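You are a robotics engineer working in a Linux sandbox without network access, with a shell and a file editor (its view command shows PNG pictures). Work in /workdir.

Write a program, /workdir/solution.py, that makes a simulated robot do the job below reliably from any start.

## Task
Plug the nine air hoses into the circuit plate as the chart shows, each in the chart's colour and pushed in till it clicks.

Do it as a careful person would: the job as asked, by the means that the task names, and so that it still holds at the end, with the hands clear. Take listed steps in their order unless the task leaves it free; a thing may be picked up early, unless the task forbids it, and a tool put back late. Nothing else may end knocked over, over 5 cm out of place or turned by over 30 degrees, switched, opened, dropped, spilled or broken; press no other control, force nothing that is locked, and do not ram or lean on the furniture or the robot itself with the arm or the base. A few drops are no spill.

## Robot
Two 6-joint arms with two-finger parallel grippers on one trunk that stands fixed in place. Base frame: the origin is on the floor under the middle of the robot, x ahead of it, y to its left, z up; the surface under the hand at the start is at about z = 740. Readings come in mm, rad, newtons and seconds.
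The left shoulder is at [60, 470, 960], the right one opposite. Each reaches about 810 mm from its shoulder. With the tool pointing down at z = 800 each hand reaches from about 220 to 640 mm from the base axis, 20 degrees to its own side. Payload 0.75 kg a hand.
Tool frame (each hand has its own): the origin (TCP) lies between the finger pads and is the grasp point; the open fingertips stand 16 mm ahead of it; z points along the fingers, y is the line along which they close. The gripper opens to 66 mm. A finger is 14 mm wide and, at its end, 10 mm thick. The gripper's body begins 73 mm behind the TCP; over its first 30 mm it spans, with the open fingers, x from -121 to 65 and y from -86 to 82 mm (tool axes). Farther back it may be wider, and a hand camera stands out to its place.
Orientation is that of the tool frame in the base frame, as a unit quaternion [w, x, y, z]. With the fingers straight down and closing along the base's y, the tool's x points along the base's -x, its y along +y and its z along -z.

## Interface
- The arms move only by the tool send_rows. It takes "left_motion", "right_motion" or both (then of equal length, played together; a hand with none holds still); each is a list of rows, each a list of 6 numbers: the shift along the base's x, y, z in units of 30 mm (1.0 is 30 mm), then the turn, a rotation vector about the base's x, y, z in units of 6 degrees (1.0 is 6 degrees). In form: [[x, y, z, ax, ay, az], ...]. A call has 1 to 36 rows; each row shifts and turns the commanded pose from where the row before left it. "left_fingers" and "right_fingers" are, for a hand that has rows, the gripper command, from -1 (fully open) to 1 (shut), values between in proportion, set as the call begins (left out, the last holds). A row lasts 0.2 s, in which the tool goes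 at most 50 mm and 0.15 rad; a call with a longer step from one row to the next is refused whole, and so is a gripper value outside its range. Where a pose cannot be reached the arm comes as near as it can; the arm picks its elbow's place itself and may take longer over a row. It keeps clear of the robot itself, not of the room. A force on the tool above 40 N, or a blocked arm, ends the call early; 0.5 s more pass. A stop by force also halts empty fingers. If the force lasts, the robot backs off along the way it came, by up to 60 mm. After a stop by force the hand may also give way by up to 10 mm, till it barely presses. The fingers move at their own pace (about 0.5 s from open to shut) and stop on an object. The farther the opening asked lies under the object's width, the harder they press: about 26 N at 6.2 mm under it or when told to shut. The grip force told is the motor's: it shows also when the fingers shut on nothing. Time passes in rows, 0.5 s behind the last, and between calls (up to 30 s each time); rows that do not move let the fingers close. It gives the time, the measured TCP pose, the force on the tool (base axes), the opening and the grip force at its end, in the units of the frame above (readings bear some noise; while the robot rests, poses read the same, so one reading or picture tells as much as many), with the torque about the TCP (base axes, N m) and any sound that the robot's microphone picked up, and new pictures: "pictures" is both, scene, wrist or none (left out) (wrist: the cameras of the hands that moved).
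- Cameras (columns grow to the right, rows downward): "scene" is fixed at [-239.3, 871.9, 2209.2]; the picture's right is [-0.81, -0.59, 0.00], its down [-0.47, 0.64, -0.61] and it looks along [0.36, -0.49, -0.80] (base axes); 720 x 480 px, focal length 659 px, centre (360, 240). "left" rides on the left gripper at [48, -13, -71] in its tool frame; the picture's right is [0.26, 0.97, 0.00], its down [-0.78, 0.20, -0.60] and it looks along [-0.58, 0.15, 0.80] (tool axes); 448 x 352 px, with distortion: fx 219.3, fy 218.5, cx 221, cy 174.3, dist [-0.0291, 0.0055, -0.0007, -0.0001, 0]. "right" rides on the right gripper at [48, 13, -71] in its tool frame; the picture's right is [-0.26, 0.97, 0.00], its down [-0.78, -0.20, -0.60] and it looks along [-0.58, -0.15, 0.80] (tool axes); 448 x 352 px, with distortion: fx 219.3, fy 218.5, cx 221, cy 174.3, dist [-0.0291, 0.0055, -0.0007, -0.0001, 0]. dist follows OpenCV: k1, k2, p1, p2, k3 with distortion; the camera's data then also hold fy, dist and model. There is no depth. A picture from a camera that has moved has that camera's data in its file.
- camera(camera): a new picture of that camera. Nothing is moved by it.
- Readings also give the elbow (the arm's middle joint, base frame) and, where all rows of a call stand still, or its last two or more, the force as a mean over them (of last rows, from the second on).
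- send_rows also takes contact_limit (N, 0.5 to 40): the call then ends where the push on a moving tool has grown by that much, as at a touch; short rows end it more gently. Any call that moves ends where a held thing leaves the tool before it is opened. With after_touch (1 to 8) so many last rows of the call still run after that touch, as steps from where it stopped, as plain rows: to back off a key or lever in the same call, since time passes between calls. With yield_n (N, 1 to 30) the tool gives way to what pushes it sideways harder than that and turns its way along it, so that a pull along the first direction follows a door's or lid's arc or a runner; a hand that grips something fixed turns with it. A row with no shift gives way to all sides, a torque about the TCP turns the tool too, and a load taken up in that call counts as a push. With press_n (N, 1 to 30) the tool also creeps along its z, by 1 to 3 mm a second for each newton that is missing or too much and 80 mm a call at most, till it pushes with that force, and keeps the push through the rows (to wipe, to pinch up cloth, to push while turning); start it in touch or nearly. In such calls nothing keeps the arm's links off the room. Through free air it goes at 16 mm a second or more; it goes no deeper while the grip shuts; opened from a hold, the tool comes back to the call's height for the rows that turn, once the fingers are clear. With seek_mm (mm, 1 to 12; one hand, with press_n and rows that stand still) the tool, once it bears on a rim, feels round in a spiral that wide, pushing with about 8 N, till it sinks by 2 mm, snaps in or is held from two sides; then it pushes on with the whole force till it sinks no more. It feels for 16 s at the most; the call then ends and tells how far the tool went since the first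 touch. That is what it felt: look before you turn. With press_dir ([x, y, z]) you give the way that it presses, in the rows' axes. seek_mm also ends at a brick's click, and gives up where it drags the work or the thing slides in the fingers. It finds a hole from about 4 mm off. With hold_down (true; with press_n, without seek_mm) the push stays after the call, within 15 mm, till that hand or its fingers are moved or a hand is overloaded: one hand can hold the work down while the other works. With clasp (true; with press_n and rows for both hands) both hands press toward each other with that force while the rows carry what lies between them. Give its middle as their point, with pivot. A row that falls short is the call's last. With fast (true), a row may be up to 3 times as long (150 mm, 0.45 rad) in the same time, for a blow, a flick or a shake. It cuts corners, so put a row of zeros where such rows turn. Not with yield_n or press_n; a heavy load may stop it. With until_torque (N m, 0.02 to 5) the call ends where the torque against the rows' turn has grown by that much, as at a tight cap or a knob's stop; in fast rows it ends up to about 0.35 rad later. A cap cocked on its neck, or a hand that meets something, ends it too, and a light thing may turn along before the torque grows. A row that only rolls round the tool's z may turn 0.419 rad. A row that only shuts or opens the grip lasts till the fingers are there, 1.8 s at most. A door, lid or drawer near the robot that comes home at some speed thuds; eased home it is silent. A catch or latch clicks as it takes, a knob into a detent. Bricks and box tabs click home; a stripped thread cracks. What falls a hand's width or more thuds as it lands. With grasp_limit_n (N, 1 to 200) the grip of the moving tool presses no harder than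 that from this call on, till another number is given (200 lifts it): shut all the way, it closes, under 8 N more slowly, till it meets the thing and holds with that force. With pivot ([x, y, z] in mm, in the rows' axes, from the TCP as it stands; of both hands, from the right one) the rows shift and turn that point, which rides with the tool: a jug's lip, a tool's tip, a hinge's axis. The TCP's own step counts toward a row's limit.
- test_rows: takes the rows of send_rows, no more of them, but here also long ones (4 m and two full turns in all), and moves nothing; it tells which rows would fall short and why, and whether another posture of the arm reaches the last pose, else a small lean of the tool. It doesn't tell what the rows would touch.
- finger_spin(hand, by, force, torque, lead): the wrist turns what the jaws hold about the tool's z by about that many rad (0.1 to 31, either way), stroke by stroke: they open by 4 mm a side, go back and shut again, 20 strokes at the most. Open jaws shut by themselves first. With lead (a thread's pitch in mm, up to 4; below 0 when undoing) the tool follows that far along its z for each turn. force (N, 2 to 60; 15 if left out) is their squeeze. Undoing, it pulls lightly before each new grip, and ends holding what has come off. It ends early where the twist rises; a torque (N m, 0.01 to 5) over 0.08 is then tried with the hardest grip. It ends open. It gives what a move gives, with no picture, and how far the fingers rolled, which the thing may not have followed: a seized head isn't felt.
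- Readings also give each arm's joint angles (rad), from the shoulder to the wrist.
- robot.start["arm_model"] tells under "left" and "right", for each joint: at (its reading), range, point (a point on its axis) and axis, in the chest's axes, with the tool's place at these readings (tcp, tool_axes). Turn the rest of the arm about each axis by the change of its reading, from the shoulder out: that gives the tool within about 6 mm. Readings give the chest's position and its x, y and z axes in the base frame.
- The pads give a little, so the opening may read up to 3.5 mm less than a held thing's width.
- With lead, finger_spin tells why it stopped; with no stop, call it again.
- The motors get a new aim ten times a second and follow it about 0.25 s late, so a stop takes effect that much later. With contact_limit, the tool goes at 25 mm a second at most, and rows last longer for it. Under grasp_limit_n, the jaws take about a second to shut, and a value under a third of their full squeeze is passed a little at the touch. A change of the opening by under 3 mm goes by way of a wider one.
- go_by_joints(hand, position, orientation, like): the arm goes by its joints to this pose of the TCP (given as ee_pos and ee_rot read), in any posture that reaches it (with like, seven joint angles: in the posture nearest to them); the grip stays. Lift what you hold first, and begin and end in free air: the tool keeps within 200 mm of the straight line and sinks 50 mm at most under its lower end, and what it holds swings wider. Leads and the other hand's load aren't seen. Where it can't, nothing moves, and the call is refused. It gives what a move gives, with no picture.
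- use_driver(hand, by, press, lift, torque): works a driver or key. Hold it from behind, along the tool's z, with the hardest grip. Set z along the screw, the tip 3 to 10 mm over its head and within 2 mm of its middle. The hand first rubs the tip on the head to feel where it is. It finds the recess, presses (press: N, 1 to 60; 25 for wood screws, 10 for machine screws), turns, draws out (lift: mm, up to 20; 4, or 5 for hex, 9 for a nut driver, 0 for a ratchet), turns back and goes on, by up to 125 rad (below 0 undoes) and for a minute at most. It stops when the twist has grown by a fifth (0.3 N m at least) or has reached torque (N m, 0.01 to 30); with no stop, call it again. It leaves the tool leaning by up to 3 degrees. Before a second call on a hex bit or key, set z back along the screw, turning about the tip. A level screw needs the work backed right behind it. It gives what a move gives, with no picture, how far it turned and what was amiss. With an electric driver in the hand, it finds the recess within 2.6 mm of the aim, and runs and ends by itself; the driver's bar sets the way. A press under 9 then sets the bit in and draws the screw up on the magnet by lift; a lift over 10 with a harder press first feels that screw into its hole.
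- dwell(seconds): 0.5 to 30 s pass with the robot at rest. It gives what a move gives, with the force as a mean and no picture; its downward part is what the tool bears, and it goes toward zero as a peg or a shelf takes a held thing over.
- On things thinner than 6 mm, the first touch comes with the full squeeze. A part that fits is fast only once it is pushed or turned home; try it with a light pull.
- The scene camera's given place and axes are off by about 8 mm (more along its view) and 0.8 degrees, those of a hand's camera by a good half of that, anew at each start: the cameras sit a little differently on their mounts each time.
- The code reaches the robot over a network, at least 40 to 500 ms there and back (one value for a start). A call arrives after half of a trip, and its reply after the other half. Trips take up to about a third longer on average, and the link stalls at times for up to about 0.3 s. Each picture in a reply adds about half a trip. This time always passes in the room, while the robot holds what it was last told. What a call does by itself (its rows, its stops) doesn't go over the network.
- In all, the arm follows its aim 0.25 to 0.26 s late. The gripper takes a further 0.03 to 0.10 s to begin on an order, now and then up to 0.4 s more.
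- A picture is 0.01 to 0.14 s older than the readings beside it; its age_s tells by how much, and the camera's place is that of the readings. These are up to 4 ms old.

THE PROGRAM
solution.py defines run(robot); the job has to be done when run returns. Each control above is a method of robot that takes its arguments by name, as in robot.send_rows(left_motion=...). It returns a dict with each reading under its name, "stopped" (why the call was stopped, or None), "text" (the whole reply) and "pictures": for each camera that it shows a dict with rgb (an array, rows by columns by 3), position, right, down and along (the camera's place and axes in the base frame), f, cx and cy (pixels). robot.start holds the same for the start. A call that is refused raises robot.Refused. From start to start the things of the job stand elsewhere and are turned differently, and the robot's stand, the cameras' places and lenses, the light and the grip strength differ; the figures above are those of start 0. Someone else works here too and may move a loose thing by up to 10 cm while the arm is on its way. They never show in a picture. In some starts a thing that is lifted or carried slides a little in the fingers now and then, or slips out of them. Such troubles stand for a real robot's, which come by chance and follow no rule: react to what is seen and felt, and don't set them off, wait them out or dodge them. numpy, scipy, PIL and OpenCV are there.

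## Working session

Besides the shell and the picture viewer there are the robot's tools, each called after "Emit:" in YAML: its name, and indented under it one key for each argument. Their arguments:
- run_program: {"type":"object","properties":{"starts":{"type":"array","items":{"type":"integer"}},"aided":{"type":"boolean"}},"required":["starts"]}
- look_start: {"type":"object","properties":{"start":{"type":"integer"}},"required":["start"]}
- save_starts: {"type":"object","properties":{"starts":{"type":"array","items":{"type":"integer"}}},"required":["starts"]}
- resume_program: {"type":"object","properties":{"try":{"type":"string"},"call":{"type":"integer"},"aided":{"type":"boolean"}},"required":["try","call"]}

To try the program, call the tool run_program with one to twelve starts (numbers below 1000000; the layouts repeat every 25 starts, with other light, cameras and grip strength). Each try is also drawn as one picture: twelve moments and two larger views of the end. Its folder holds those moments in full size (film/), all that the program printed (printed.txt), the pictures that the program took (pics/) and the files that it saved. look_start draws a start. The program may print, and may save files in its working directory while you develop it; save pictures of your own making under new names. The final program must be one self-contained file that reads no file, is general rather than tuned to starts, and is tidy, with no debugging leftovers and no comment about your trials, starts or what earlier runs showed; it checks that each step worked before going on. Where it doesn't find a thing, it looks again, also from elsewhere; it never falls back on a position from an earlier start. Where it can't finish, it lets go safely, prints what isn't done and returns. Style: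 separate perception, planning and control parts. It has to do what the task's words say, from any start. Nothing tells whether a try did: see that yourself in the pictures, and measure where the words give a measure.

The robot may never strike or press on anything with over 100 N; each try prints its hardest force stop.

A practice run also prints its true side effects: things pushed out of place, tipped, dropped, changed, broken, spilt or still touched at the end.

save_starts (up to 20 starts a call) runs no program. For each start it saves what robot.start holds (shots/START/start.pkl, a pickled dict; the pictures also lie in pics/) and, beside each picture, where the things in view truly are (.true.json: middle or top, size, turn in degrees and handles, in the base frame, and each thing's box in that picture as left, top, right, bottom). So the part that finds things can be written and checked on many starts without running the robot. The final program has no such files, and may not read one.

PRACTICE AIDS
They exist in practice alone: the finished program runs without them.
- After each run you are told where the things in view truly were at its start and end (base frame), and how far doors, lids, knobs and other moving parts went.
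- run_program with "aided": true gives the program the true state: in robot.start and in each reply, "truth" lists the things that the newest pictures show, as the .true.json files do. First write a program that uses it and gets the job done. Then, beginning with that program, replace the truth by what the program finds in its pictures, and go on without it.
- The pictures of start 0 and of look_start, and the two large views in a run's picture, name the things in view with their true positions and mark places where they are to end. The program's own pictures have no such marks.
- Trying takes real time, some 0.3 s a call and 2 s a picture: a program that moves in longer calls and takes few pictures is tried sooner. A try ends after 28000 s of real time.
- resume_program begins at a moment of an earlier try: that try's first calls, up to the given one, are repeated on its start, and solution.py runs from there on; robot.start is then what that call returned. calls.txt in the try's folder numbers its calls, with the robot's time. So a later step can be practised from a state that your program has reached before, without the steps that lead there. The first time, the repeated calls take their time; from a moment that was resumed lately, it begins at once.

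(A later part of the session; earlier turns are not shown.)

```bash
cd /workdir; cat src/d_plan.py
```

```text
# =============================================================================
# Planning: postures, obstacles and routes
# =============================================================================

FULL_OPENING = 66.0
PICK_OPENING = 28.0
PINCH_OPENING = 17.0
RELEASE_OPENING = 26.0
HOLDING = 2 * BARREL_RADIUS


class Trouble(Exception):
    """A step did not work out."""


def shortfall(value, wanted):
    return np.maximum(wanted - value, 0.0) ** 2


def cheapest(options, further=lambda option: 0.0):
    """The best of (cost, option) pairs; further(option) is a cost on top, worked out only where it matters."""
    best = (np.inf, None)
    for cost, option in sorted(options, key=lambda pair: pair[0]):
        if cost > best[0] - 0.7:
            break
        best = min(best, (cost + further(option), option), key=lambda pair: pair[0])
    return best


def chosen(pair, purpose):
    if pair[1] is None:
        raise Trouble(f'no way found to {purpose}')
    return pair[1]


def strain(q, precise=False):
    """The cost of a posture near the arm's limits or folded up on itself; precise work also needs a bent wrist."""
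    return (150 * shortfall(q[2], 0.7) + 400 * shortfall(2.5, q[2]) + 2000 * shortfall(JOINT_HIGH[1] - q[1], 0.17)
            + 0.3 * abs(q[3]) + 40 * np.sum(shortfall(2.4, np.abs(q[[3, 5]]))) + precise * 300 * shortfall(abs(q[4]), 0.3))


def postures_near(hand, pose):
    """The postures for a pose, drawn towards the shoulder as far as is needed to reach it easily."""
    homeward = unit(np.r_[(SHOULDER[hand] - pose.p)[:2], 0])
    for distance in range(0, 400, 10):
        options = [q for q in postures(hand, pose.shifted(homeward * distance)) if q[2] > 0.62]
        if options:
            return options
    raise Trouble(f'the {hand} arm cannot reach {pose.p.round()}')


def posture_near(hand, pose, like=None):
    return min(postures_near(hand, pose), key=lambda q: strain(q) if like is None else norm(q - like))


def shifted_posture(hand, q, shift):
    """The posture like q that has the hand shifted, as far as the arm reaches."""
    return posture_near(hand, forward(hand, q).shifted(shift), q)


def posture_towards(hand, q, pose):
    """The posture close to q that comes nearest to a pose; the tool's turn gives way rather than its place."""
    weights, low, high = np.array([1.0] * 3 + [50.0] * 3), np.where(np.arange(6) == 2, 0.55, JOINT_LOW + 0.06), JOINT_HIGH - 0.06
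    free = np.ones(6)
    for _ in range(4):
        J = arm_jacobian(hand, q) * weights[:, None] * free
        q = q + np.linalg.solve(J.T @ J + 200 * np.eye(6), J.T @ (weights * forward(hand, q).step_to(pose)))
        free *= (low < q) & (q < high)
        q = np.clip(q, low, high)
    return q


def straight_path(hand, start, goal, count=12):
    """Postures along the straight way from the posture `start` to the pose `goal`, without a flip of the wrist."""
    origin = forward(hand, start)
    step, path = origin.step_to(goal), [start]
    for share in np.arange(1, count + 1) / count:
        pose = origin.moved(step * share)
        q = nearest_posture(hand, pose, path[-1], 0.0)
        path.append(posture_towards(hand, path[-1], pose) if q is None or np.abs(q - path[-1]).max() > 0.5 else q)
    return path


def along(path, share):
    """The posture a share of the way along a list of postures."""
    place = share * (len(path) - 1)
    index = min(int(place), len(path) - 2)
    return path[index] + (place - index) * (path[index + 1] - path[index])


def stretches(paths, first, last):
    """The parts of some hands' paths between two shares of the way."""
    return {hand: [along(path, share) for share in np.linspace(first, last, 17)] for hand, path in paths.items()}


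@lru_cache(None)
def hand_shape(hand, opening, padding=0.0):
    """Boxes (middles and half sizes) that cover a hand, and points on their edges, in its tool frame."""
    camera = -13 * SIDE[hand]
    boxes = [[(-27, -86, -112), (22, 86, -76)], [(30, camera - 16, -98), (62, camera + 16, -72)],
             [(-121, -28, -140), (-60, 28, -105)], [(-60, -38, -235), (38, 38, -105)]]
    for sign in (1, -1):
        for half, thickness, back, front in ((7, 10, -6, FINGERTIP), (17, 16, -28, -6), (28, 27, -76, -28)):
            inner, outer = sorted((sign * opening / 2, sign * (opening / 2 + thickness)))
            boxes.append([(-half, inner, back), (half, outer, front)])
    middles, halves = np.mean(boxes, axis=1), np.diff(boxes, axis=1)[:, 0] / 2
    halves[:4] += padding
    edges = np.array([s for s in itertools.product((-1, 0, 1), repeat=3) if s.count(0) < 2])
    return middles, halves, (middles[:, None] + halves[:, None] * edges).reshape(-1, 3)


def gaps_to_hand(hand, pose, opening, points, padding=0.0):
    """Signed distances from points to a hand."""
    middles, halves, _ = hand_shape(hand, opening, padding)
    beyond = np.abs(np.ascontiguousarray(pose.to_local(points).T) - middles[..., None]) - halves[..., None]
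    return (np.sqrt(np.square(np.maximum(beyond, 0)).sum(1)) + np.minimum(beyond.max(1), 0)).min(0)


def hand_points(hand, pose, opening, padding=0.0):
    return pose.to_world(hand_shape(hand, opening, padding)[2])


def clash(poses, openings):
    """The cost of the hands coming near each other; their bodies need more room than their fingers."""
    if norm(poses['left'].p - poses['right'].p) > 450:
        return 0.0
    gap = min(gaps_to_hand(hand, poses[hand], openings[hand],
                           hand_points(other, poses[other], openings[other], 8), 8).min() for hand, other in OTHER.items())
    return 0.5 * shortfall(gap, 8)


def platform_gap(hand, pose, opening):
    """The distance between a hand and the robot's own platform."""
    if pose.p[0] > PLATFORM_EDGE[0] + 250 or pose.p[2] > PLATFORM_EDGE[2] + 180:
        return np.inf
    edge = PLATFORM_EDGE + np.outer(pose.p[1] + np.arange(-200, 201, 10), [0, 1, 0])
    beyond = (hand_points(hand, pose, opening) - PLATFORM_EDGE)[:, [0, 2]]
    return min(gaps_to_hand(hand, pose, opening, edge).min(), beyond.max(1).min())


def slack(length, plugs):
    """How much longer a hose is than the way between two plugs."""
    first, second = (plug.point(-BARREL_HALF - FERRULE_LENGTH - 15) for plug in plugs)
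    return length - norm(first - second)


def tautness(length, plugs):
    """The cost of stretching a hose between two plugs."""
    return 0.3 * shortfall(slack(length, plugs), 50)


def hose_room(plugs, length):
    """Points of the room that a hose takes between two upright plugs: its arch, leaning either way, and the eye in it."""
    first, second = (plug.tail for plug in plugs)
    t = np.linspace(0, 1, 13)[:, None]
    chord = first + (second - first) * t * t * (3 - 2 * t)
    rises = np.arange(20, 130, 5)[:, None, None] * (4 * t * (1 - t)) ** 0.7
    lengths = np.linalg.norm(np.diff(chord + rises * UP, axis=1), axis=2).sum(1)
    rise, aside = rises[np.argmin(np.abs(lengths - length))], 0.35 * unit(np.cross(second - first, UP))
    return np.vstack([(chord + rise * lean)[1:-1] for lean in (UP, 0.94 * UP + aside, 0.94 * UP - aside, 0.6 * UP)])


def entanglement(hand, pose, opening, hose):
    """The cost of a hand's nearness to the points of hoses."""
    return 0.01 * shortfall(gaps_to_hand(hand, pose, opening, hose), 15).sum() if len(hose) else 0.0


def plug_over(port, height):
    """An upright plug whose tip is `height` over a port's mouth."""
    return Plug(port + (height + PIN_LENGTH + BARREL_HALF) * UP, -UP)


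def seated_plug(port):
    return plug_over(port, -PIN_LENGTH)


class Scene:
    """What the hands have to keep clear of: table, wall, chart, plate and the hoses plugged so far."""

    def __init__(self, plate, seated=(), setbacks=(), boxes=PLATE_OUTLINE):
        self.plate = plate
        self.boxes = boxes
        self.seated = set(seated)
        self.setbacks = setbacks        # (hand, pose) at which a step has failed; the next plan differs
        self.plugs = np.array([self.port(name) + height * UP for name in seated for height in (8, 19, 29)])
        self.hoses = np.vstack([np.empty((0, 3))] + [self.hose(ports[0]) for _, *ports in CHART])

    def port(self, name):
        return self.plate.to_world(PORT_LAYOUT[PORT_NAMES.index(name)])

    def hose(self, name):
        """The room taken by the hose of a port, if both its ends are in."""
        colour, *ports = next(hose for hose in CHART if name in hose)
        if not self.seated.issuperset(ports):
            return np.empty((0, 3))
        return hose_room([seated_plug(self.port(port)) for port in ports], HOSE_LENGTH[colour])

    def with_ports(self, *names):
        return Scene(self.plate, self.seated.union(names), self.setbacks)

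    def seated_plugs(self):
        return [seated_plug(self.port(name)) for name in self.seated]

    def in_detail(self):
        return Scene(self.plate, self.seated, self.setbacks, PLATE_PARTS)

    def clearances(self, points):
        """How far points are over the table and the plate's fittings, and from the chart and the wall."""
        x, y, z = self.plate.to_local(points).T
        height = z + PORT_HEIGHT
        beyond = np.array([-x, x, -y, y, z]) - (self.boxes * [-1, 1, -1, 1, 1])[..., None]
        return np.array([height, beyond.max(1).min(0),
                         np.maximum((225 - x) * 0.87 + height * 0.5, np.abs(y) - 250), y + 555]).min(1)

    def crowding(self, hand, pose, opening):
        """The cost of a hand's nearness to all that."""
        cost = shortfall(self.clearances(hand_points(hand, pose, opening)), [-1, 4, 15, 5]) @ [2, 1, 0.5, 0.1]
        cost += 0.5 * shortfall(platform_gap(hand, pose, opening), 12)
        if len(self.plugs):
            cost += 0.5 * shortfall(gaps_to_hand(hand, pose, opening, self.plugs).reshape(-1, 3).min(1) - 7, 10).sum()
        cost += entanglement(hand, pose, opening, self.hoses)
        failures = sum(np.exp(-norm(pose.step_to(failed) / ([35] * 3 + [0.3] * 3)) ** 2)
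                       for failing, failed in self.setbacks if failing == hand)
        return float(cost + 6 * failures * (1 + failures))

    def obstruction(self, plug):
        """The cost of a carried plug's nearness to all that."""
        points = np.array([plug.tip, plug.centre])
        cost = shortfall(self.clearances(points)[1], 12)
        for others, weight in ((self.plugs, 0.3), (self.hoses, 0.03)):
            if len(others):
                cost += weight * shortfall(np.linalg.norm(others[:, None] - points, axis=2).min(), 22)
        return float(cost)


def route(scene, starts, goals, openings, load):
    """Lists of postures that take the hands to `goals`, which gives each moving hand postures to choose from.

    load(poses, openings) is the cost of the hose in hand.
    """
    def effort(paths):
        return sum(np.abs(np.diff(path, axis=0)).sum() + strain(path[-1]) for path in paths.values())

    def risk(paths):
        total = 0.0
        for share in np.linspace(0, 1, 20)[1:-1]:
            poses = {hand: forward(hand, along(paths[hand], share) if hand in paths else starts[hand]) for hand in HANDS}
            total += clash(poses, openings) + load(poses, openings) + sum(
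                scene.crowding(hand, poses[hand], openings[hand]) + 0.1 * shortfall(poses[hand].p[2], floors[hand])
                for hand in paths)
        return total / 4

    def detour(hand, path, rise, retreat, shares):
        start, goal = (forward(hand, q) for q in path)
        vias = []
        for share in shares:
            q = along(path, share)
            pose = forward(hand, q)
            place = start.p + share * (goal.p - start.p) + rise * UP + retreat * unit(SHOULDER[hand] - pose.p)
            try:
                vias.append(posture_near(hand, Pose(place, pose.R), q))
            except Trouble:
                vias.append(q)
        return [path[0], *vias, path[1]]

    floors = {hand: min(forward(hand, starts[hand]).p[2], forward(hand, goals[hand][0]).p[2]) - 5 for hand in goals}
    direct = [{hand: [starts[hand], q] for hand, q in zip(goals, choice)} for choice in itertools.product(*goals.values())]
    detours = [{hand: detour(hand, path, rise, retreat, shares) for hand, path in paths.items()}
               for paths in sorted(direct, key=effort)[:2] for shares in ((0.25, 0.75), (0.05, 0.95))
               for rise, retreat in ((0, 0), (50, 0), (110, 0), (0, 30), (50, 50))]
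    return cheapest([(effort(paths), paths) for paths in direct + detours], risk)[1]


# =============================================================================
# Planning: picking, handing over and plugging in
# =============================================================================

GRIP_ANGLE = np.radians(54)     # between the fingers and a held plug's pin
NECK = 50.0                     # how far behind a barrel's middle a helping hand holds the hose
HANDOVER_Z = 985.0              # of a hanging plug: over all plugged hoses
HANG_AHEAD = 72.0               # how far ahead of the holding hand the free plug hangs
# The stages in which a hand comes up to a hanging plug: how far back it is along its fingers, and on the level.
STAND_OFFS = ((90, 10), (18, 18), (0, 0))


def grip_at(centre, angle, ahead=0.0):
    """A plug as it sits between the fingers, in the tool's frame."""
    axis = np.array([np.sin(angle), 0, np.cos(angle)])
    return Plug(centre + ahead * axis, axis)


def grip_angle(grip):
    return float(np.arctan2(grip.axis[0], grip.axis[2]))


def table_grip(angle):
    """The grip on a lying plug that has the fingertips' lower corners on the table."""
    depth = FINGER_HALF * abs(np.cos(angle)) + FINGERTIP * np.sin(angle) - BARREL_RADIUS - 0.5
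    return grip_at([0, 0, depth / np.sin(angle)], angle)


def neck_grip(angle):
    return grip_at([0, 0, 7.5], angle, NECK)


AIR_GRIP = grip_at([1.5, 0, 9.5], GRIP_ANGLE)
NECK_GRIP = neck_grip(GRIP_ANGLE)


def by_the_neck(grip):
    return grip.centre @ grip.axis > 0.8 * NECK


def free_length(colour, *grips):
    """A hose's length; held by the neck, it is like a shorter one held by the plug."""
    return HOSE_LENGTH[colour] - (NECK - 6) * sum(by_the_neck(grip) for grip in grips)


def fit_for_plugging(grip):
    """Whether the fingers hold the barrel well, and they and the camera stay clear of the port."""
    foremost, deepest = np.array([[FINGER_HALF, 0, FINGERTIP], [-FINGER_HALF, 0, FINGERTIP]]) - grip.centre
    return (abs(grip_angle(grip) - GRIP_ANGLE + 0.02) < 0.2 and -2 < foremost @ grip.axis < BARREL_HALF - 1
            and np.cross(deepest, grip.axis)[1] > 2.5)


def pose_around(plug, grip, azimuth):
    """The tool's pose that has `plug` at `grip` in its frame, with the fingers closing across `azimuth`."""
    def frame(axis, across):
        across = unit(across - (across @ axis) * axis)
        return np.column_stack([across[[1, 2, 0]] * axis[[2, 0, 1]] - across[[2, 0, 1]] * axis[[1, 2, 0]], across, axis])

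    R = frame(plug.axis, about_z(azimuth)[:, 1]) @ frame(grip.axis, np.array([0, 1.0, 0])).T
< truncated lines 335-408 >
...heapest(options)


def plan_pinch(scene, stretches):
    """The easiest way to pinch a lying hose at one of its stretches: cost and (hand, posture)."""
    options = []
    for stretch, hand, tilt in itertools.product(stretches, HANDS, (-0.6, -0.3, 0, 0.3, 0.6)):
        for either in (stretch, stretch.reversed()):
            pose = pose_around(either, table_grip(np.pi / 2 + tilt), heading(-either.axis))
            options += [(strain(q, True) + 5 * abs(tilt) + scene.crowding(hand, pose, PINCH_OPENING), (hand, q))
                        for q in postures(hand, pose)]
    return cheapest(options)


def plan_retrieval(scene, plug, reaching):
    """The easiest way to take a plug, however it lies, by its barrel or its neck: cost and (plug, hand, grip, posture).

    `reaching` is each hand's cost of getting the plug to its port; a hand that takes the neck leaves that to the other.
    """
    def further(option):
        _, hand, _, q = option
        return sum(scene.crowding(hand, stand_off(forward(hand, q), (back, 0)), PICK_OPENING) for back in (0, 30))

    options = []
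    for hand, angle, azimuth in itertools.product(HANDS, GRIP_ANGLE + np.arange(4) * 0.3, np.radians(range(0, 360, 15))):
        for grip, cost in ((table_grip(angle), reaching[hand]), (neck_grip(angle), reaching[OTHER[hand]] + 10)):
            pose = pose_around(plug, grip, azimuth)
            if pose.R[2, 2] < -0.4:
                options += [(cost + 25 * (angle - GRIP_ANGLE) + 30 * (1 - plug.quality) + 60 * plug.doubtful
                             + strain(q, True), (plug, hand, grip, q)) for q in postures(hand, pose)]
    return cheapest(options, further)


def hanging_pose(length, grip, place, azimuth):
    """The pose of a hand that holds one end of a hose so that the other end's plug hangs near `place`."""
    R = leaning(azimuth, grip_angle(grip) - np.radians(38))
    return Pose(place - HANG_AHEAD * about_z(azimuth)[:, 0] + (length - 28) * UP, R)


def lifted_posture(hand, q, length):
    """The posture, turned from q as little as will do, in which a hand has lifted a picked hose clear of everything."""
    pose, options = forward(hand, q), []
    place = np.r_[pose.p[:2], HANDOVER_Z + length - 28]
    for tilt, inward, roll in itertools.product((0.3, 0.6, 0.9), range(0, 200, 20), (-0.5, 0, 0.5)):
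        fingers = leaning(heading(place - SHOULDER[hand]), tilt)[:, 2]
        turn = rotation(unit(np.cross(pose.R[:, 2], fingers)) * angle_between(pose.R[:, 2], fingers))
        lifted = Pose(place - inward * unit(fingers * [1, 1, 0]), turn @ pose.R @ about_z(roll))
        options += [(norm(other - q) + 0.01 * inward + 3 * tilt + 100 * shortfall(other[2], 0.85), other)
                    for other in postures(hand, lifted, 0.1)]
    return chosen(cheapest(options), 'lift the hose')


def hose_load(scene, colour, grips, anchors):
    """The cost of the hose in hand as a function of the hands' poses and openings."""
    def load(poses, openings):
        ends = [seated_plug(scene.port(name)) for name in anchors] + [AIR_GRIP.carried(poses[hand]) for hand in grips]
        cost = sum(scene.obstruction(grip.carried(poses[hand])) for hand, grip in grips.items())
        if len(ends) == 1:
            hanging = Plug(np.r_[ends[0].point(-HANG_AHEAD)[:2], ends[0].centre[2] - length + 28], -UP)
            cost += scene.obstruction(hanging)
            hose = np.linspace(ends[0].point(-HANG_AHEAD), hanging.centre, 12)
        else:
            cost += tautness(length, ends)
            hose = hose_room(ends, length)
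        return cost + sum(3 * entanglement(hand, poses[hand], openings[hand] if hand in grips else FULL_OPENING, hose)
                          for hand in HANDS if len(ends) == 2 or hand not in grips)

    length = free_length(colour, *grips.values()) if grips else 0
    return load if grips else lambda poses, openings: 0.0


def way_back(scene, hand, pose, opening):
    """The poses by which an empty hand draws back along its fingers; it rises first if there is no room behind it."""
    def at(back, rise):
        return pose.shifted(rise * UP - back * pose.R[:, 2])

    def cost(stages):
        marks = np.vstack([np.linspace(a, b, 2 + 2 // len(stages))[1:] for a, b in zip([(0, 0)] + stages, stages)])
        return 0.2 * stages[-1][1] + 2 * np.mean([scene.crowding(hand, at(*mark), opening) for mark in marks])

    options = [(60, 0)], [(25, 20), (60, 20)], [(15, 40), (60, 40)], [(0, 50), (60, 60)]
    return [at(*stage) for stage in min(options, key=cost)]


def neck_target(plug, neck):
    """The plug to aim a grip by the neck at: one that would hang nearly straight from the neck's place."""
    axis = unit(plug.axis - UP)
    return Plug(neck + NECK * axis, axis)


def stand_off(pose, stage):
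    fingers = pose.R[:, 2]
    return pose.shifted(-stage[0] * fingers - stage[1] * unit(fingers * [1, 1, 0]))


class Handover:
    """The holder's posture that lets a plug hang at `place`, and the way the other hand comes for it."""

    def __init__(self, holder, holding, place, grip, azimuth, taking):
        self.holder, self.taker = holder, OTHER[holder]
        self.holding, self.place, self.grip, self.azimuth, self.taking = holding, place, grip, azimuth, taking

    def suits(self, pose):
        """Whether the taker reaches a pose about as easily as the planned one."""
        q = nearest_posture(self.taker, pose, self.taking)
        return q is not None and strain(q, True) < strain(self.taking, True) + 4

    def clash(self):
        held, taking = forward(self.holder, self.holding), forward(self.taker, self.taking)
        return sum(0.5 * clash({self.holder: held, self.taker: stand_off(taking, stage)},
                               {self.holder: HOLDING, self.taker: FULL_OPENING}) for stage in STAND_OFFS)


def handovers(scene, holder, hold, place, grip, hose=()):
    """The handovers at one place with their costs; hold(place, azimuth) is the holder's pose, `hose` the hose's room."""
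    taker, holds, takes = OTHER[holder], [], []
    for azimuth in azimuths(holder, 25, 100, 15):
        pose = hold(place, azimuth)
        holds += [(strain(q) + 2 * scene.crowding(holder, pose, HOLDING) + 3 * entanglement(holder, pose, HOLDING, hose),
                   azimuth, q) for q in postures(holder, pose)]
    for azimuth in azimuths(taker, 25, 115, 15) if holds else []:
        poses = [stand_off(pose_around(Plug(place, -UP), grip, azimuth), stage) for stage in STAND_OFFS]
        for q in postures(taker, poses[-1]):
            waiting = nearest_posture(taker, poses[0], q)
            if waiting is not None:
                cost = sum(scene.crowding(taker, pose, FULL_OPENING) + entanglement(taker, pose, FULL_OPENING, hose)
                           for pose in poses) / 2
                takes.append((cost + strain(waiting) + 2 * strain(q, True) + 40 * shortfall(abs(q[4]), 0.5)
                              + 20 * shortfall(q[2], 1.0), azimuth, q))
    cost = scene.obstruction(Plug(place, -UP))
    return [(cost + a + b + 10 * shortfall(abs(azimuth - holding_azimuth), 2.4),
             Handover(holder, holding, place, grip, azimuth, taking))
            for a, holding_azimuth, holding in holds for b, azimuth, taking in takes]


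def plan_handover(scene, colour, holder, held, grip, site):
    """Where, near `site`, to let a hose hang so that the other hand can take its free end with `grip`."""
    def hold(place, azimuth):
        return hanging_pose(free_length(colour, held), held, place, azimuth)

    places = [np.array([scene.plate.p[0] + x, y, HANDOVER_Z]) for x in (-20, 20, 60) for y in range(-200, 201, 40)]
    return cheapest([(cost + 0.02 * norm((place - site)[:2]), option) for place in places
                     for cost, option in handovers(scene, holder, hold, place, grip)], Handover.clash)


def plan_anchored_handover(scene, colour, holder, held, name):
    """Where to hold a hose whose other end is in the port `name`, to pass from its neck to its plug or back."""
    def hold(place, azimuth):
        return pose_around(Plug(place, -UP), held, azimuth)

    def ends(place):
        return [seated, Plug(place + (NECK - 6) * UP, -UP)]

    seated, length = seated_plug(scene.port(name)), free_length(colour, NECK_GRIP)
    grip = AIR_GRIP if by_the_neck(held) else NECK_GRIP
    places = [(tautness(length, ends(place)) + 0.002 * shortfall(place[2] - seated.centre[2], 110), place)
              for place in places_round(seated.centre, (50, 75, 100), range(35, 140, 20))]
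    return cheapest([(base + cost, option) for base, place in places if base + scene.obstruction(Plug(place, -UP)) < 30
                     for cost, option in handovers(scene, holder, hold, place, grip, hose_room(ends(place), length))],
                    Handover.clash)


class Way:
    """One hand's way down to a port with its plug, and back without it."""

    def __init__(self, scene, hand, name, grip, azimuth, seated):
        self.hand, self.name, self.grip, self.azimuth, self.seated = hand, name, grip, azimuth, seated
        self.port = scene.port(name)
        pose = forward(hand, seated)
        self.inward = [pose.shifted(rise * UP) for rise in (0, 45, 90)]
        self.outward = [pose.shifted(-back * pose.R[:, 2] + rise * UP)
                        for back, rise in ((0, 0), (30, 0), (60, 0), (60, 45), (60, 90))]

    def over(self, height):
        """The posture that has the hand a height over where the plug is seated."""
        return shifted_posture(self.hand, self.seated, height * UP)

    def crowding(self, scene, after):
        """The cost of this way; `after` is the scene once the plug is in."""
        pushing = forward(self.hand, self.seated + deflection(self.hand, self.seated, -15 * UP))
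        return (np.dot([scene.crowding(self.hand, pose, HOLDING) for pose in self.inward], [1, 0.5, 0.3])
                + 0.5 * shortfall(platform_gap(self.hand, pushing, HOLDING), 10)
                + 2 * entanglement(self.hand, self.inward[0], HOLDING, after.hose(self.name))
                + 0.6 * sum((scene if index < 2 else after).crowding(self.hand, pose, RELEASE_OPENING)
                            for index, pose in enumerate(self.outward)))

    def clash(self, other):
        """The cost of the other hand being at a pose meanwhile."""
        openings = {self.hand: RELEASE_OPENING, OTHER[self.hand]: HOLDING}
        return sum(clash({self.hand: pose, OTHER[self.hand]: other}, openings)
                   for pose in (self.inward[1], self.outward[0], self.outward[3]))


def ways_to(scene, hand, name, grip):
    """A hand's ways to a port as (cost, way), the cheapest first."""
    ways, after = [], scene.with_ports(name)
    for azimuth in azimuths(hand, -20, 130, 7.5):
        pose = pose_around(seated_plug(scene.port(name)), grip, azimuth)
        q = min(postures(hand, pose), key=strain, default=None)
        if q is not None:
            way = Way(scene, hand, name, grip, azimuth, q)
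            ways.append((strain(q, True) + strain(way.over(25), True) + way.crowding(scene, after), way))
    return sorted(ways, key=lambda pair: pair[0])


def reaching_costs(scene, name):
    """For each hand, how much harder it is for it to reach a port than for the better one."""
    costs = {hand: min(cheapest(ways_to(scene, hand, name, AIR_GRIP))[0], 1e4) for hand in HANDS}
    return {hand: cost - min(costs.values()) for hand, cost in costs.items()}


def plan_first_plug(scene, colour, hand, ports, grips):
    """A hand's way to the first of two ports: cost and (way, the posture in which the other hand holds the hose)."""
    other, seated = OTHER[hand], seated_plug(scene.port(ports[0]))
    length, ways = free_length(colour, grips[other]), ways_to(scene, hand, ports[0], grips[hand])[:6]
    stand_in = AIR_GRIP if by_the_neck(grips[other]) else grips[other]

    def crowding(pose, hose):
        return 3 * entanglement(other, pose, HOLDING, hose) + sum(
            weight * scene.crowding(other, pose.shifted(rise * UP), HOLDING)
            + scene.obstruction(grips[other].carried(pose.shifted(rise * UP))) for weight, rise in ((2, 0), (1, 50)))

    options = []
    for place in places_round(seated.centre, (60, 90, 120), range(55, 180, 25)) if ways else []:
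        ends = [seated, Plug(place, -UP)]
        cost = (tautness(length, ends) + 0.002 * shortfall(100, slack(length, ends))
                + 0.02 * norm((place - scene.port(ports[1]))[:2]))
        if cost < 30:
            hose = hose_room(ends, length)
            poses = [pose_around(ends[1], stand_in, azimuth) for azimuth in azimuths(other, 10, 110, 20)]
            waits = [(cost + strain(q) + crowding(pose, hose), q) for pose in poses for q in postures(other, pose)]
            for way_cost, way in ways if waits else []:
                way_cost += 2 * entanglement(hand, way.inward[0], HOLDING, hose)
                options += [(way_cost + wait_cost, (way, q)) for wait_cost, q in waits]
    return cheapest(options, lambda option: option[0].clash(forward(other, option[1])))


def plan_roles(scene, colour, ports):
    """Which hand plugs in where: cost and the two (hand, port) in order. One hand may have to do both."""
    options = []
    for names, hands in itertools.product(itertools.permutations(ports), itertools.product(HANDS, repeat=2)):
        costs = [cheapest(ways_to(before, hand, name, AIR_GRIP))[0]
                 for before, hand, name in zip((scene, scene.with_ports(names[0])), hands, names)]
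        options.append((sum(costs) + 8 * (hands[0] == hands[1]), (names, hands, costs[0])))

    def further(option):
        names, (hand, last), counted = option
        grips = {hand: AIR_GRIP, OTHER[hand]: NECK_GRIP if hand == last else AIR_GRIP}
        cost = plan_first_plug(scene, colour, hand, names, grips)[0] - counted
        if hand == last:
            cost += plan_anchored_handover(scene.with_ports(names[0]), colour, OTHER[hand], NECK_GRIP, names[0])[0]
        return cost

    cost, best = cheapest(options, further)
    return cost, best and list(zip(best[1], best[0]))


class HoleSearch:
    """Where a port's hole probably is, from where the camera puts it, given where the pin has met the rim."""

    STEP = 0.5

    def __init__(self, azimuth):
        marks = np.arange(-6, 6.1, self.STEP)
        ahead, aside = np.meshgrid(marks, marks)
        self.offsets = np.stack([ahead, aside, 0 * ahead], -1) @ about_z(azimuth).T
        spread = ((ahead + 0.7) / 1.3) ** 2 + (aside / 0.8) ** 2
        self.belief = np.exp(-spread / 2) + 0.03 * np.exp(-spread / 12)

    def best(self):
        chance = ndimage.gaussian_filter(self.belief, 1.0 / self.STEP)
        return self.offsets[np.unravel_index(chance.argmax(), chance.shape)]

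    def missed(self, landing):
        distance = np.linalg.norm((self.offsets - landing)[..., :2], axis=-1)
        self.belief *= 1 - 0.95 / (1 + np.exp((distance - 1.8) / 0.3))
```

```bash
cd /workdir; sed -n 295,355p src/f_job.py; echo -------; sed -n 330,410p src/d_plan.py
```

```text
            for height in (14, 5):
                plug = self.sight_lying(hand, plug)
                goal = pose_around(plug, grip, heading(-plug.axis))
                self.lower(hand, goal, height)
            rig.settle(hand, goal, 1.2, 2)
            self.close(hand, plug)
        self.glide({hand: goal.shifted(70 * UP - 25 * plug.axis)})
        self.lift(hand)

    def lift(self, hand):
        self.travel({hand: [lifted_posture(hand, self.rig.posture(hand), HOSE_LENGTH[self.colour])]})
        self.require_hold(hand)

    def pull_clear(self, hand, q):
        """Pinch a hose whose plugs cannot be picked where they lie, and drag it towards the open table."""
        rig, plate, goal = self.rig, self.scene.plate, forward(hand, q)
        with self.planned({hand: q}):
            self.travel({hand: [shifted_posture(hand, q, 60 * UP)]}, openings={hand: PINCH_OPENING})
            self.lower(hand, goal, 25)
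            self.lower(hand, goal, 10)
            rig.settle(hand, goal, 1.2, 3)
            rig.fingers(hand, 0)
            if rig.width(hand) < 1.2:
                raise Trouble('the fingers have missed the hose')
        shift = 80 * unit((plate.to_world([40, 400 * np.sign(goal.p[1] - plate.p[1]), 0]) - goal.p) * [0.5, 1, 0])
        self.glide({hand: goal.shifted(shift + 12 * UP)}, 50.0)
        self.let_go(hand)

    def retrieve(self, centre, reaching):
        """Take hold again of a hose that has come to rest near a place on the plate."""
        rig = self.rig
        plug, hand, grip, q = self.find_loose(centre, reaching)
        note('retrieve', P(plug), hand, P(grip), q)
        azimuth = heading(forward(hand, q).R[:, 1]) - np.pi / 2
        with self.planned({hand: q}):
            self.travel({hand: [posture_near(hand, stand_off(forward(hand, q), (70, 0)), q)]}, openings={hand: PICK_OPENING})
            for back in (30, 8):
                self.glide({hand: stand_off(pose_around(plug, grip, azimuth), (back, 0))}, 50.0)
                plug = fit_plug([rig.look(hand)], self.colour, plug, near_prior(plug, 2.5, 0.06), 10)
                note('refit', P(plug))
                if plug.quality < 0.3:
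                    raise Trouble('the plug is not where it was')
            rig.settle(hand, pose_around(plug, grip, azimuth), 1.5, 3)
            self.close(hand, plug)
        self.glide({hand: rig.pose(hand).shifted(60 * UP + 0.15 * (centre - plug.centre))}, 50.0)
        if not self.anchors():
            self.lift(hand)

    def hand_over(self, handover):
        """Let the free plug hang where planned and take hold of it with the other hand."""
        rig, holder, taker, grip = self.rig, handover.holder, handover.taker, handover.grip

        def goal():
            return pose_around(grasp_target(plug, grip), grip, handover.azimuth)

        def sight(expected):
            return expected if self.anchors() and by_the_neck(grip) else self.sight_hanging(taker, expected)

        with self.planned({holder: handover.holding, taker: handover.taking}):
            self.travel({holder: [handover.holding]})
            plug = self.grips[holder].carried(rig.pose(holder)) if self.anchors() else Plug(handover.place, -UP)
-------
    def frame(axis, across):
        across = unit(across - (across @ axis) * axis)
        return np.column_stack([across[[1, 2, 0]] * axis[[2, 0, 1]] - across[[2, 0, 1]] * axis[[1, 2, 0]], across, axis])

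    R = frame(plug.axis, about_z(azimuth)[:, 1]) @ frame(grip.axis, np.array([0, 1.0, 0])).T
    return Pose(plug.centre - R @ grip.centre, R)


def azimuths(hand, first, last, step):
    """Directions for a hand's fingers, given in degrees from straight ahead towards the other arm."""
    return -SIDE[hand] * np.radians(np.arange(first, last + 1, step))


def places_round(place, radii, heights):
    return [place + radius * about_z(turn)[:, 0] + height * UP
            for radius in radii for turn in np.radians(np.arange(0, 360, 30)) for height in heights]


def rest_postures(scene, hand):
    return postures_near(hand, Pose([scene.plate.p[0] - 30, 330 * SIDE[hand], 1030], leaning(-0.3 * SIDE[hand], 0.2)))


def on_bench(scene, place):
    """Whether a plug can lie at a place; the chart and the next bench have things of the same colours."""
    x, y, _ = scene.plate.to_local(place)
    return -180 < x < 420 and abs(y) < 620 and (place[2] < TABLE_Z + 15 or scene.clearances(place[None])[2] > 25)


def over_plate(scene, place, margin=0.0):
    x, y, _ = scene.plate.to_local(place)
    return bool(np.all(np.array([-x, x, -y, y]) < PLATE_PARTS[0, :4] * [-1, 1, -1, 1] + margin))


def on_table(scene, picture, plug):
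    """Whether a plug that seems to lie at the table's level is on the table and not on the plate."""
    return (on_bench(scene, plug.centre) and not over_plate(scene, plug.centre)
            and not any(looks_like(picture, plug, other) for other in scene.seated_plugs()))


def viewing_pose(place, R, distance):
    """The tool's pose that has a place in the camera's view between the open fingers."""
    return Pose(place - R @ (CAMERA_SEAT + distance * np.array([-0.34, 0, 0.94])), R)


def viewing_postures(hand, place, distance):
    """Postures in which the camera has a free view of a place, as much from above as the arm allows."""
    for tilt in np.radians([-20, 0, 15, 30, 45]):
        pose = viewing_pose(place, leaning(heading(place - SHOULDER[hand]) * max(tilt, 0) / 0.8, tilt), distance)
        if any(q[2] > 0.6 for q in postures(hand, pose)):
            break
    return postures_near(hand, pose)


def plan_view(scene, place, hands, poses):
    """The easiest view of a place on the plate for one of `hands`, past the other hand: cost and (hand, posture)."""
    options = []
    for hand, tilt, distance in itertools.product(hands, (0, 0.25, 0.5, 0.75), (270, 310)):
        for azimuth in azimuths(hand, -30, 120, 30):
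            pose, other = viewing_pose(place, leaning(azimuth, tilt), distance), OTHER[hand]
            cost = 0.05 * distance + 4 * abs(tilt - 0.25) + scene.crowding(hand, pose, FULL_OPENING)
            if other not in hands:
                cost += (clash({hand: pose, other: poses[other]}, {hand: FULL_OPENING, other: HOLDING})
                         + 5 * entanglement(other, poses[other], HOLDING, np.linspace(pose.to_world(CAMERA_SEAT), place, 20)))
            options += [(cost + strain(q), (hand, q)) for q in postures(hand, pose)]
    return cheapest(options)


def plan_pick(scene, plugs, neighbours):
    """The easiest of some lying plugs to pick: cost and (plug, hand, grip, posture)."""
    options = []
    for plug, hand, angle in itertools.product(plugs, HANDS, (GRIP_ANGLE, GRIP_ANGLE + 0.09, np.pi / 2)):
        grip = table_grip(angle)
        pose = pose_around(Plug(plug.centre, plug.axis * [1, 1, 0]), grip, heading(-plug.axis))
        points = np.array([other.point(s) for other in neighbours if other is not plug for s in (-15, 0, 15)])
        hemmed = shortfall(gaps_to_hand(hand, pose, PICK_OPENING, points), 11).sum() if len(points) else 0
        cost = (scene.crowding(hand, pose, PICK_OPENING) + hemmed + 80 * (angle - GRIP_ANGLE)
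                + 30 * (1 - plug.quality) + 150 * plug.doubtful + 2 * abs(heading(-plug.axis)))
        options += [(cost + strain(q, True) + 300 * shortfall(q[2], 0.9), (plug, hand, grip, q)) for q in postures(hand, pose)]
    return cheapest(options)
```

```bash
cd /workdir; cat src/c_plugs.py
```

```text
# =============================================================================
# Perception: plugs and hoses
# =============================================================================

# The barrel's outline as (place along the axis, radius); the pin is at the positive end.
BARREL_PROFILE = [(-BARREL_HALF, BARREL_RADIUS - 2.1), (2.2 - BARREL_HALF, BARREL_RADIUS),
                  (BARREL_HALF - 1.3, BARREL_RADIUS), (BARREL_HALF, BARREL_RADIUS - 1.3)]


class Plug:
    """The middle of a plug's barrel and the direction in which its pin points."""

    def __init__(self, centre, axis, quality=0.0, doubtful=False):
        self.centre = np.array(centre, float)
        self.axis = unit(axis)
        self.quality = quality      # the share of its outline that the pictures bear out
        self.doubtful = doubtful    # no hose is clearly seen to leave just one of its ends

    def point(self, along):
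        return self.centre + np.multiply.outer(along, self.axis)

    @property
    def tip(self):
        return self.point(BARREL_HALF + PIN_LENGTH)

    @property
    def tail(self):
        return self.point(-BARREL_HALF - FERRULE_LENGTH)

    def carried(self, pose):
        """The same plug, given in the frame `pose`, in that frame's parent."""
        return Plug(pose.to_world(self.centre), pose.R @ self.axis, self.quality)

    def reversed(self):
        return Plug(self.centre, -self.axis, self.quality)

    def surface(self):
        across = CIRCLE[:, :2] @ np.array(perpendiculars(self.axis))
        return np.vstack([self.point(along) + radius * across for along, radius in BARREL_PROFILE])


def outline(picture, plug, count=48):
    """Evenly spread points of the barrel's silhouette and their outward normals in the picture."""
    points = plug.surface()
    hull = cv2.convexHull(picture.project(points).astype(np.float32), returnPoints=False)[:, 0]
    points = points[np.r_[hull, hull[0]]]
    pixels = picture.project(points)
    run = np.r_[0, np.cumsum(np.linalg.norm(np.diff(pixels, axis=0), axis=1))]
    marks = (np.arange(count) + 0.5) * run[-1] / count
    spread = np.stack([np.interp(marks, run, coordinate) for coordinate in points.T], 1)
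    tangents = np.diff(pixels, axis=0)[np.clip(np.searchsorted(run, marks) - 1, 0, len(hull) - 1)]
    normals = tangents[:, ::-1] * [1, -1] / (np.linalg.norm(tangents, axis=1, keepdims=True) + 1e-9)
    outward = np.sign(np.sum(normals * (picture.project(spread) - pixels.mean(0)), axis=1))
    return spread, normals * outward[:, None]


def find_edges(picture, colour, pixels, normals, reach):
    """How far along each normal the colour ends; NaN where it does not within `reach` pixels."""
    offsets = np.arange(-reach - 3, reach + 3.1, 0.5)
    lines = pixels[:, None] + offsets[None, :, None] * normals[:, None]
    purity, colours = sample(picture.purity(colour), lines), sample(picture.colours, lines)
    drop = (purity[:, :-12] + purity[:, 3:-9] - purity[:, 9:-3] - purity[:, 12:]) / 2
    best = np.argmax(drop - 0.25 * (offsets[6:-6] / reach) ** 2, axis=1)
    rows = np.arange(len(pixels))
    window = colours[rows[:, None], best[:, None] + np.arange(1, 12)]
    contrast = window[:, 0] - window[:, -1]
    strength = np.sum(contrast ** 2, axis=1)
    inside = np.einsum('nkc,nc->nk', window - window[:, -1:], contrast) / (strength[:, None] + 1e-6)
    edge = offsets[best + 1] + 0.5 * (np.clip(inside, 0, 1).sum(1) - 0.5)
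    seen = (drop[rows, best] > 0.3) & (strength > 12 ** 2) & np.all((pixels > 2) & (pixels < picture.size - 3), 1)
    return np.where(seen, edge, np.nan)


def fit_plug(pictures, colour, guess, prior, reach=6):
    """Fit the barrel's silhouette to the pictures. prior(plug) lists errors in standard deviations."""
    plug = guess
    for span in (reach, reach, 4, 3, 3):
        edges = []
        for picture in pictures:
            points, normals = outline(picture, plug)
            pixels = picture.project(points)
            offsets = find_edges(picture, colour, pixels, normals, span)
            seen = np.isfinite(offsets)
            edges.append((picture, points[seen] - plug.centre, normals[seen],
                          (pixels + offsets[:, None] * normals)[seen]))
        turns = np.array(perpendiculars(plug.axis))

        def moved(x):
            return Plug(plug.centre + x[:3], rotation(x[3:] @ turns) @ plug.axis)

        def misfit(x):
            turn = rotation(x[3:] @ turns)
            return np.concatenate([np.sum((picture.project(plug.centre + x[:3] + arms @ turn.T) - found) * normals, 1)
                                   for picture, arms, normals, found in edges])

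        step = robust_fit(lambda x: misfit(x) / (span / 6), [8, 8, 8, 0.3, 0.3], 3, lambda x: prior(moved(x)))
        agreeing = np.sum(np.abs(misfit(step)) < 1.0)
        plug = moved(step)
    plug.quality = agreeing / (48 * len(pictures))
    return plug


def barrel_blobs(picture, colour):
    """Thick patches of a hose's colour: centre pixel, long direction, width and length in pixels."""
    mask = (cv2.GaussianBlur(picture.purity(colour), (0, 0), 0.7) > 0.55).astype(np.uint8)
    mask = ndimage.binary_fill_holes(mask, np.ones((3, 3))) & (
        cv2.morphologyEx(mask, cv2.MORPH_CLOSE, np.ones((5, 5), np.uint8)) > 0)
    thickness = cv2.distanceTransform(mask.astype(np.uint8), cv2.DIST_L2, cv2.DIST_MASK_PRECISE)
    unclaimed, blobs = thickness.copy(), []
    while unclaimed.max() > 2.2 and len(blobs) < 30:
        row, column = np.unravel_index(unclaimed.argmax(), unclaimed.shape)
        radius = float(unclaimed[row, column])
        labels, _ = ndimage.label(unclaimed > 0.62 * radius, np.ones((3, 3)))
        core = labels == labels[row, column]
        body = cv2.distanceTransform((~core).astype(np.uint8), cv2.DIST_L2, 5) < 0.62 * radius + 0.5
        unclaimed[cv2.dilate(body.astype(np.uint8), np.ones((3, 3), np.uint8)) > 0] = 0
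        pixels = np.argwhere(body & mask)[:, ::-1].astype(float)
        variances, directions = np.linalg.eigh(np.cov(pixels.T))
        blobs.append((pixels.mean(0), directions[:, 1], 2 * radius - 0.5, np.sqrt(12 * variances[1])))
    return blobs


def hose_evidence(picture, colour, plug):
    """How clearly a hose of the colour leaves the plug's tail, from 0 to 1."""
    across = unit(np.cross(plug.axis, plug.centre - picture.pose.p))
    fans = [plug.tail + np.outer(np.arange(3, 16, 2), unit(slant * across - plug.axis))
            for slant in np.linspace(-0.5, 0.5, 9)]
    return float(sample(picture.purity(colour), picture.project(np.array(fans))).mean(1).max())


def pin_forward(pictures, colour, plug):
    """The plug turned so that its hose leaves the tail, which is seldom the lower end."""
    margin = np.mean([hose_evidence(picture, colour, plug) - hose_evidence(picture, colour, plug.reversed())
                      for picture in pictures]) - 0.6 * plug.axis[2]
    return Plug(plug.centre, plug.axis if margin > 0 else -plug.axis, plug.quality, abs(margin) < 0.4)


def lying_prior(plug):
    return np.array([(plug.centre[2] - TABLE_Z - BARREL_RADIUS - 0.5) / 1.5, plug.axis[2] / 0.05])


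def lying_plugs(picture, colour):
    """The plugs of a colour that lie on the table."""
    plugs = []
    for pixel, direction, width, length in barrel_blobs(picture, colour):
        centre, ahead = picture.on_level([pixel, pixel + direction], TABLE_Z + BARREL_RADIUS)
        size = width * picture.depth(centre) / picture.focal[0] / (2 * BARREL_RADIUS)
        if 0.7 < size < 1.4 and length > 1.1 * width:
            plug = fit_plug([picture], colour, Plug(centre, ahead - centre), lying_prior, 4)
            plug = fit_plug([picture], colour, pin_forward([picture], colour, plug), lying_prior, 3)
            whole = picture.shows(plug.point(np.array([-BARREL_HALF, BARREL_HALF]))).all()
            if whole and plug.quality > 0.6 and abs(plug.axis[2]) < 0.35:
                plugs.append(pin_forward([picture], colour, plug))
    return plugs


def hose_stretches(picture, colour, plug):
    """The straight stretches of the hose that leaves a lying plug, each given as a plug lying in its place."""
    labels, _ = ndimage.label(picture.purity(colour) > 0.4, np.ones((3, 3)))
    pixels = np.argwhere(labels)
    if not len(pixels):
        return []
    points, labels = picture.on_level(pixels[:, ::-1], TABLE_Z + 3), labels[tuple(pixels.T)]
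    start = np.linalg.norm(points - plug.point(-BARREL_HALF - FERRULE_LENGTH - 12), axis=1) < 12
    points, found = points[np.isin(labels, labels[start])], []
    for point in points:
        if all(norm(point - other.centre) > 10 for other in found):
            near = points[np.linalg.norm(points - point, axis=1) < 15, :2]
            variances, directions = np.linalg.eigh(np.cov(near.T, bias=True))
            if variances[0] < 2.3 ** 2 and variances[1] > 7.5 ** 2:
                found.append(Plug(np.r_[near.mean(0), TABLE_Z + BARREL_RADIUS], np.r_[directions[:, 1], 0]))
    return found


def near_prior(expected, shift, turn):
    return lambda plug: np.r_[(plug.centre - expected.centre) / shift, (plug.axis - expected.axis) / turn]


def looks_like(picture, plug, other):
    """Whether two plugs are the same, given that a picture says little about distance."""
    sight, apart = other.centre - picture.pose.p, plug.centre - other.centre
    return norm(np.cross(unit(sight), apart)) < 10 and norm(apart) < 0.3 * norm(sight)


def loose_plugs(pictures, colour, seated):
    """The plugs of a colour, in any position, that two pictures from different places show besides the `seated` ones."""
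    plugs, origins = [], np.array([picture.pose.p for picture in pictures])
    for blobs in itertools.product(*(barrel_blobs(picture, colour) for picture in pictures)):
        rays = np.array([picture.rays([blob[0], blob[0] + blob[1]]) for picture, blob in zip(pictures, blobs)])
        depths = np.linalg.lstsq(rays[:, 0].T * [1, -1], origins[1] - origins[0], rcond=None)[0]
        points = origins + depths[:, None] * rays[:, 0]
        sizes = depths * [blob[2] for blob in blobs] / pictures[0].focal[0] / (2 * BARREL_RADIUS)
        if norm(points[0] - points[1]) < 8 and norm(points[0] - origins[0]) < 350 and np.all((sizes > 0.65) & (sizes < 1.5)):
            sight, across = unit(rays[0, 0]), unit(rays[0, 1] - rays[0, 0])
            guesses = [Plug(points.mean(0), np.cos(tilt) * across + np.sin(tilt) * sight) for tilt in (-1, -0.5, 0, 0.5, 1)]
            plug = max((fit_plug(pictures, colour, guess, near_prior(guess, 10, 1), 4) for guess in guesses),
                       key=lambda fit: fit.quality)
            plug = pin_forward(pictures, colour, plug)
            plugs.append(pin_forward(pictures, colour, fit_plug(pictures, colour, plug, near_prior(plug, 10, 1), 3)))
    return [plug for plug in plugs if plug.quality > 0.67
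            and not any(all(looks_like(picture, plug, other) for picture in pictures) for other in seated)]


def shows_barrel(picture, colour, plug):
    """Whether a picture has the colour all over the pin's half of a barrel, which hides the mouth of its port."""
    across = unit(np.cross(plug.axis, plug.centre - picture.pose.p))
    points = plug.point(np.linspace(0, BARREL_HALF, 6)) + np.multiply.outer([[-3.5], [0], [3.5]], across)
    coloured = sample(picture.purity(colour), picture.project(points)) > 0.35
    return picture.shows(points).all() and coloured.mean() > 0.85


def hose_behind(pictures, colour, plug, distance):
    """The place of the hose at a distance behind a plug's middle, taking it for an arc that tends to the upright."""
    sides, marks = np.array(perpendiculars(plug.axis)), np.arange(-0.062, 0.063, 0.004)
    bends = np.array(list(itertools.product(marks, marks)))
    curvature = np.linalg.norm(bends, axis=1)[:, None, None]
    turns = curvature * np.linspace(3, distance - BARREL_HALF - FERRULE_LENGTH, 10)[:, None]
    arcs = plug.tail + ((1 - np.cos(turns)) * (bends @ sides)[:, None] / curvature - np.sin(turns) * plug.axis) / curvature
    score = -0.1 * np.sum(((bends - sides @ UP / 35) / 0.03) ** 2, axis=1)
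    for picture in pictures:
        score += sample(cv2.GaussianBlur(picture.purity(colour), (0, 0), 2.5), picture.project(arcs)).mean(1)
    return arcs[score.argmax(), -1]


def believed(tilt):
    """A picture says little about a tilt towards the camera, so only a large one is believed."""
    return tilt ** 3 / (tilt ** 2 + 0.1 ** 2)


def guess_plugs(picture, colour):
    """Plugs that would explain the thick patches of a colour, placed by their apparent size, pin down."""
    guesses = []
    for pixel, direction, width, length in barrel_blobs(picture, colour):
        if width > 7 and length < 3.5 * width:
            ray, ahead = picture.rays([pixel, pixel + direction])
            centre = picture.pose.p + ray * 2 * BARREL_RADIUS * picture.focal[0] / width * np.sqrt(norm(ray))
            edge_on = unit(np.cross(ray, ahead))
            guesses.append(Plug(centre, edge_on[2] * edge_on - UP if length > 1.3 * width else -UP))
    return guesses


def hanging_plug(picture, colour, expected, tolerance, seated=()):
    """The plug, none of the `seated` ones, that hangs within `tolerance` mm of where it is expected, or None."""
    ahead, plugs = unit((expected.centre - picture.pose.p) * [1, 1, 0]), []
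    for guess in [expected] + guess_plugs(picture, colour):
        if norm(guess.centre - expected.centre) < tolerance + 30:
            free = fit_plug([picture], colour, guess, lambda plug: plug.axis[:2] / 0.15)
            tilt = believed(free.axis @ ahead)
            start = Plug(free.centre, free.axis + (tilt - free.axis @ ahead) * ahead)
            plugs.append(fit_plug([picture], colour, start, lambda plug: (plug.axis[None] @ ahead - tilt) / 0.01, 3))
    return max((plug for plug in plugs if plug.quality > 0.5 and norm(plug.centre - expected.centre) < tolerance
                and not any(looks_like(picture, plug, other) for other in seated)),
               key=lambda plug: plug.quality - norm(plug.centre - expected.centre) / 100, default=None)


def held_plug(picture, colour, tool, expected):
    """The plug between the fingers, in the tool's frame, fitted from where it is expected there."""
    def fit(start, axis, spread):
        def prior(plug):
            local = plug.carried(tool.inverse())
            return np.r_[local.centre[1] / 0.7, local.axis[1] / 0.02,
                         (local.centre - start.centre)[[0, 2]] / 3, np.cross(local.axis, axis)[1] / spread]

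        return fit_plug([picture], colour, start.carried(tool), prior).carried(tool.inverse())

    free = fit(expected, expected.axis, 0.1)
    if norm(free.tip - expected.tip) > 2:
        free = fit(free, free.axis, 0.1)
    tilt = np.cross(expected.axis, free.axis)[1]
    return fit(free, about_y(believed(tilt)) @ expected.axis, 0.008)
```

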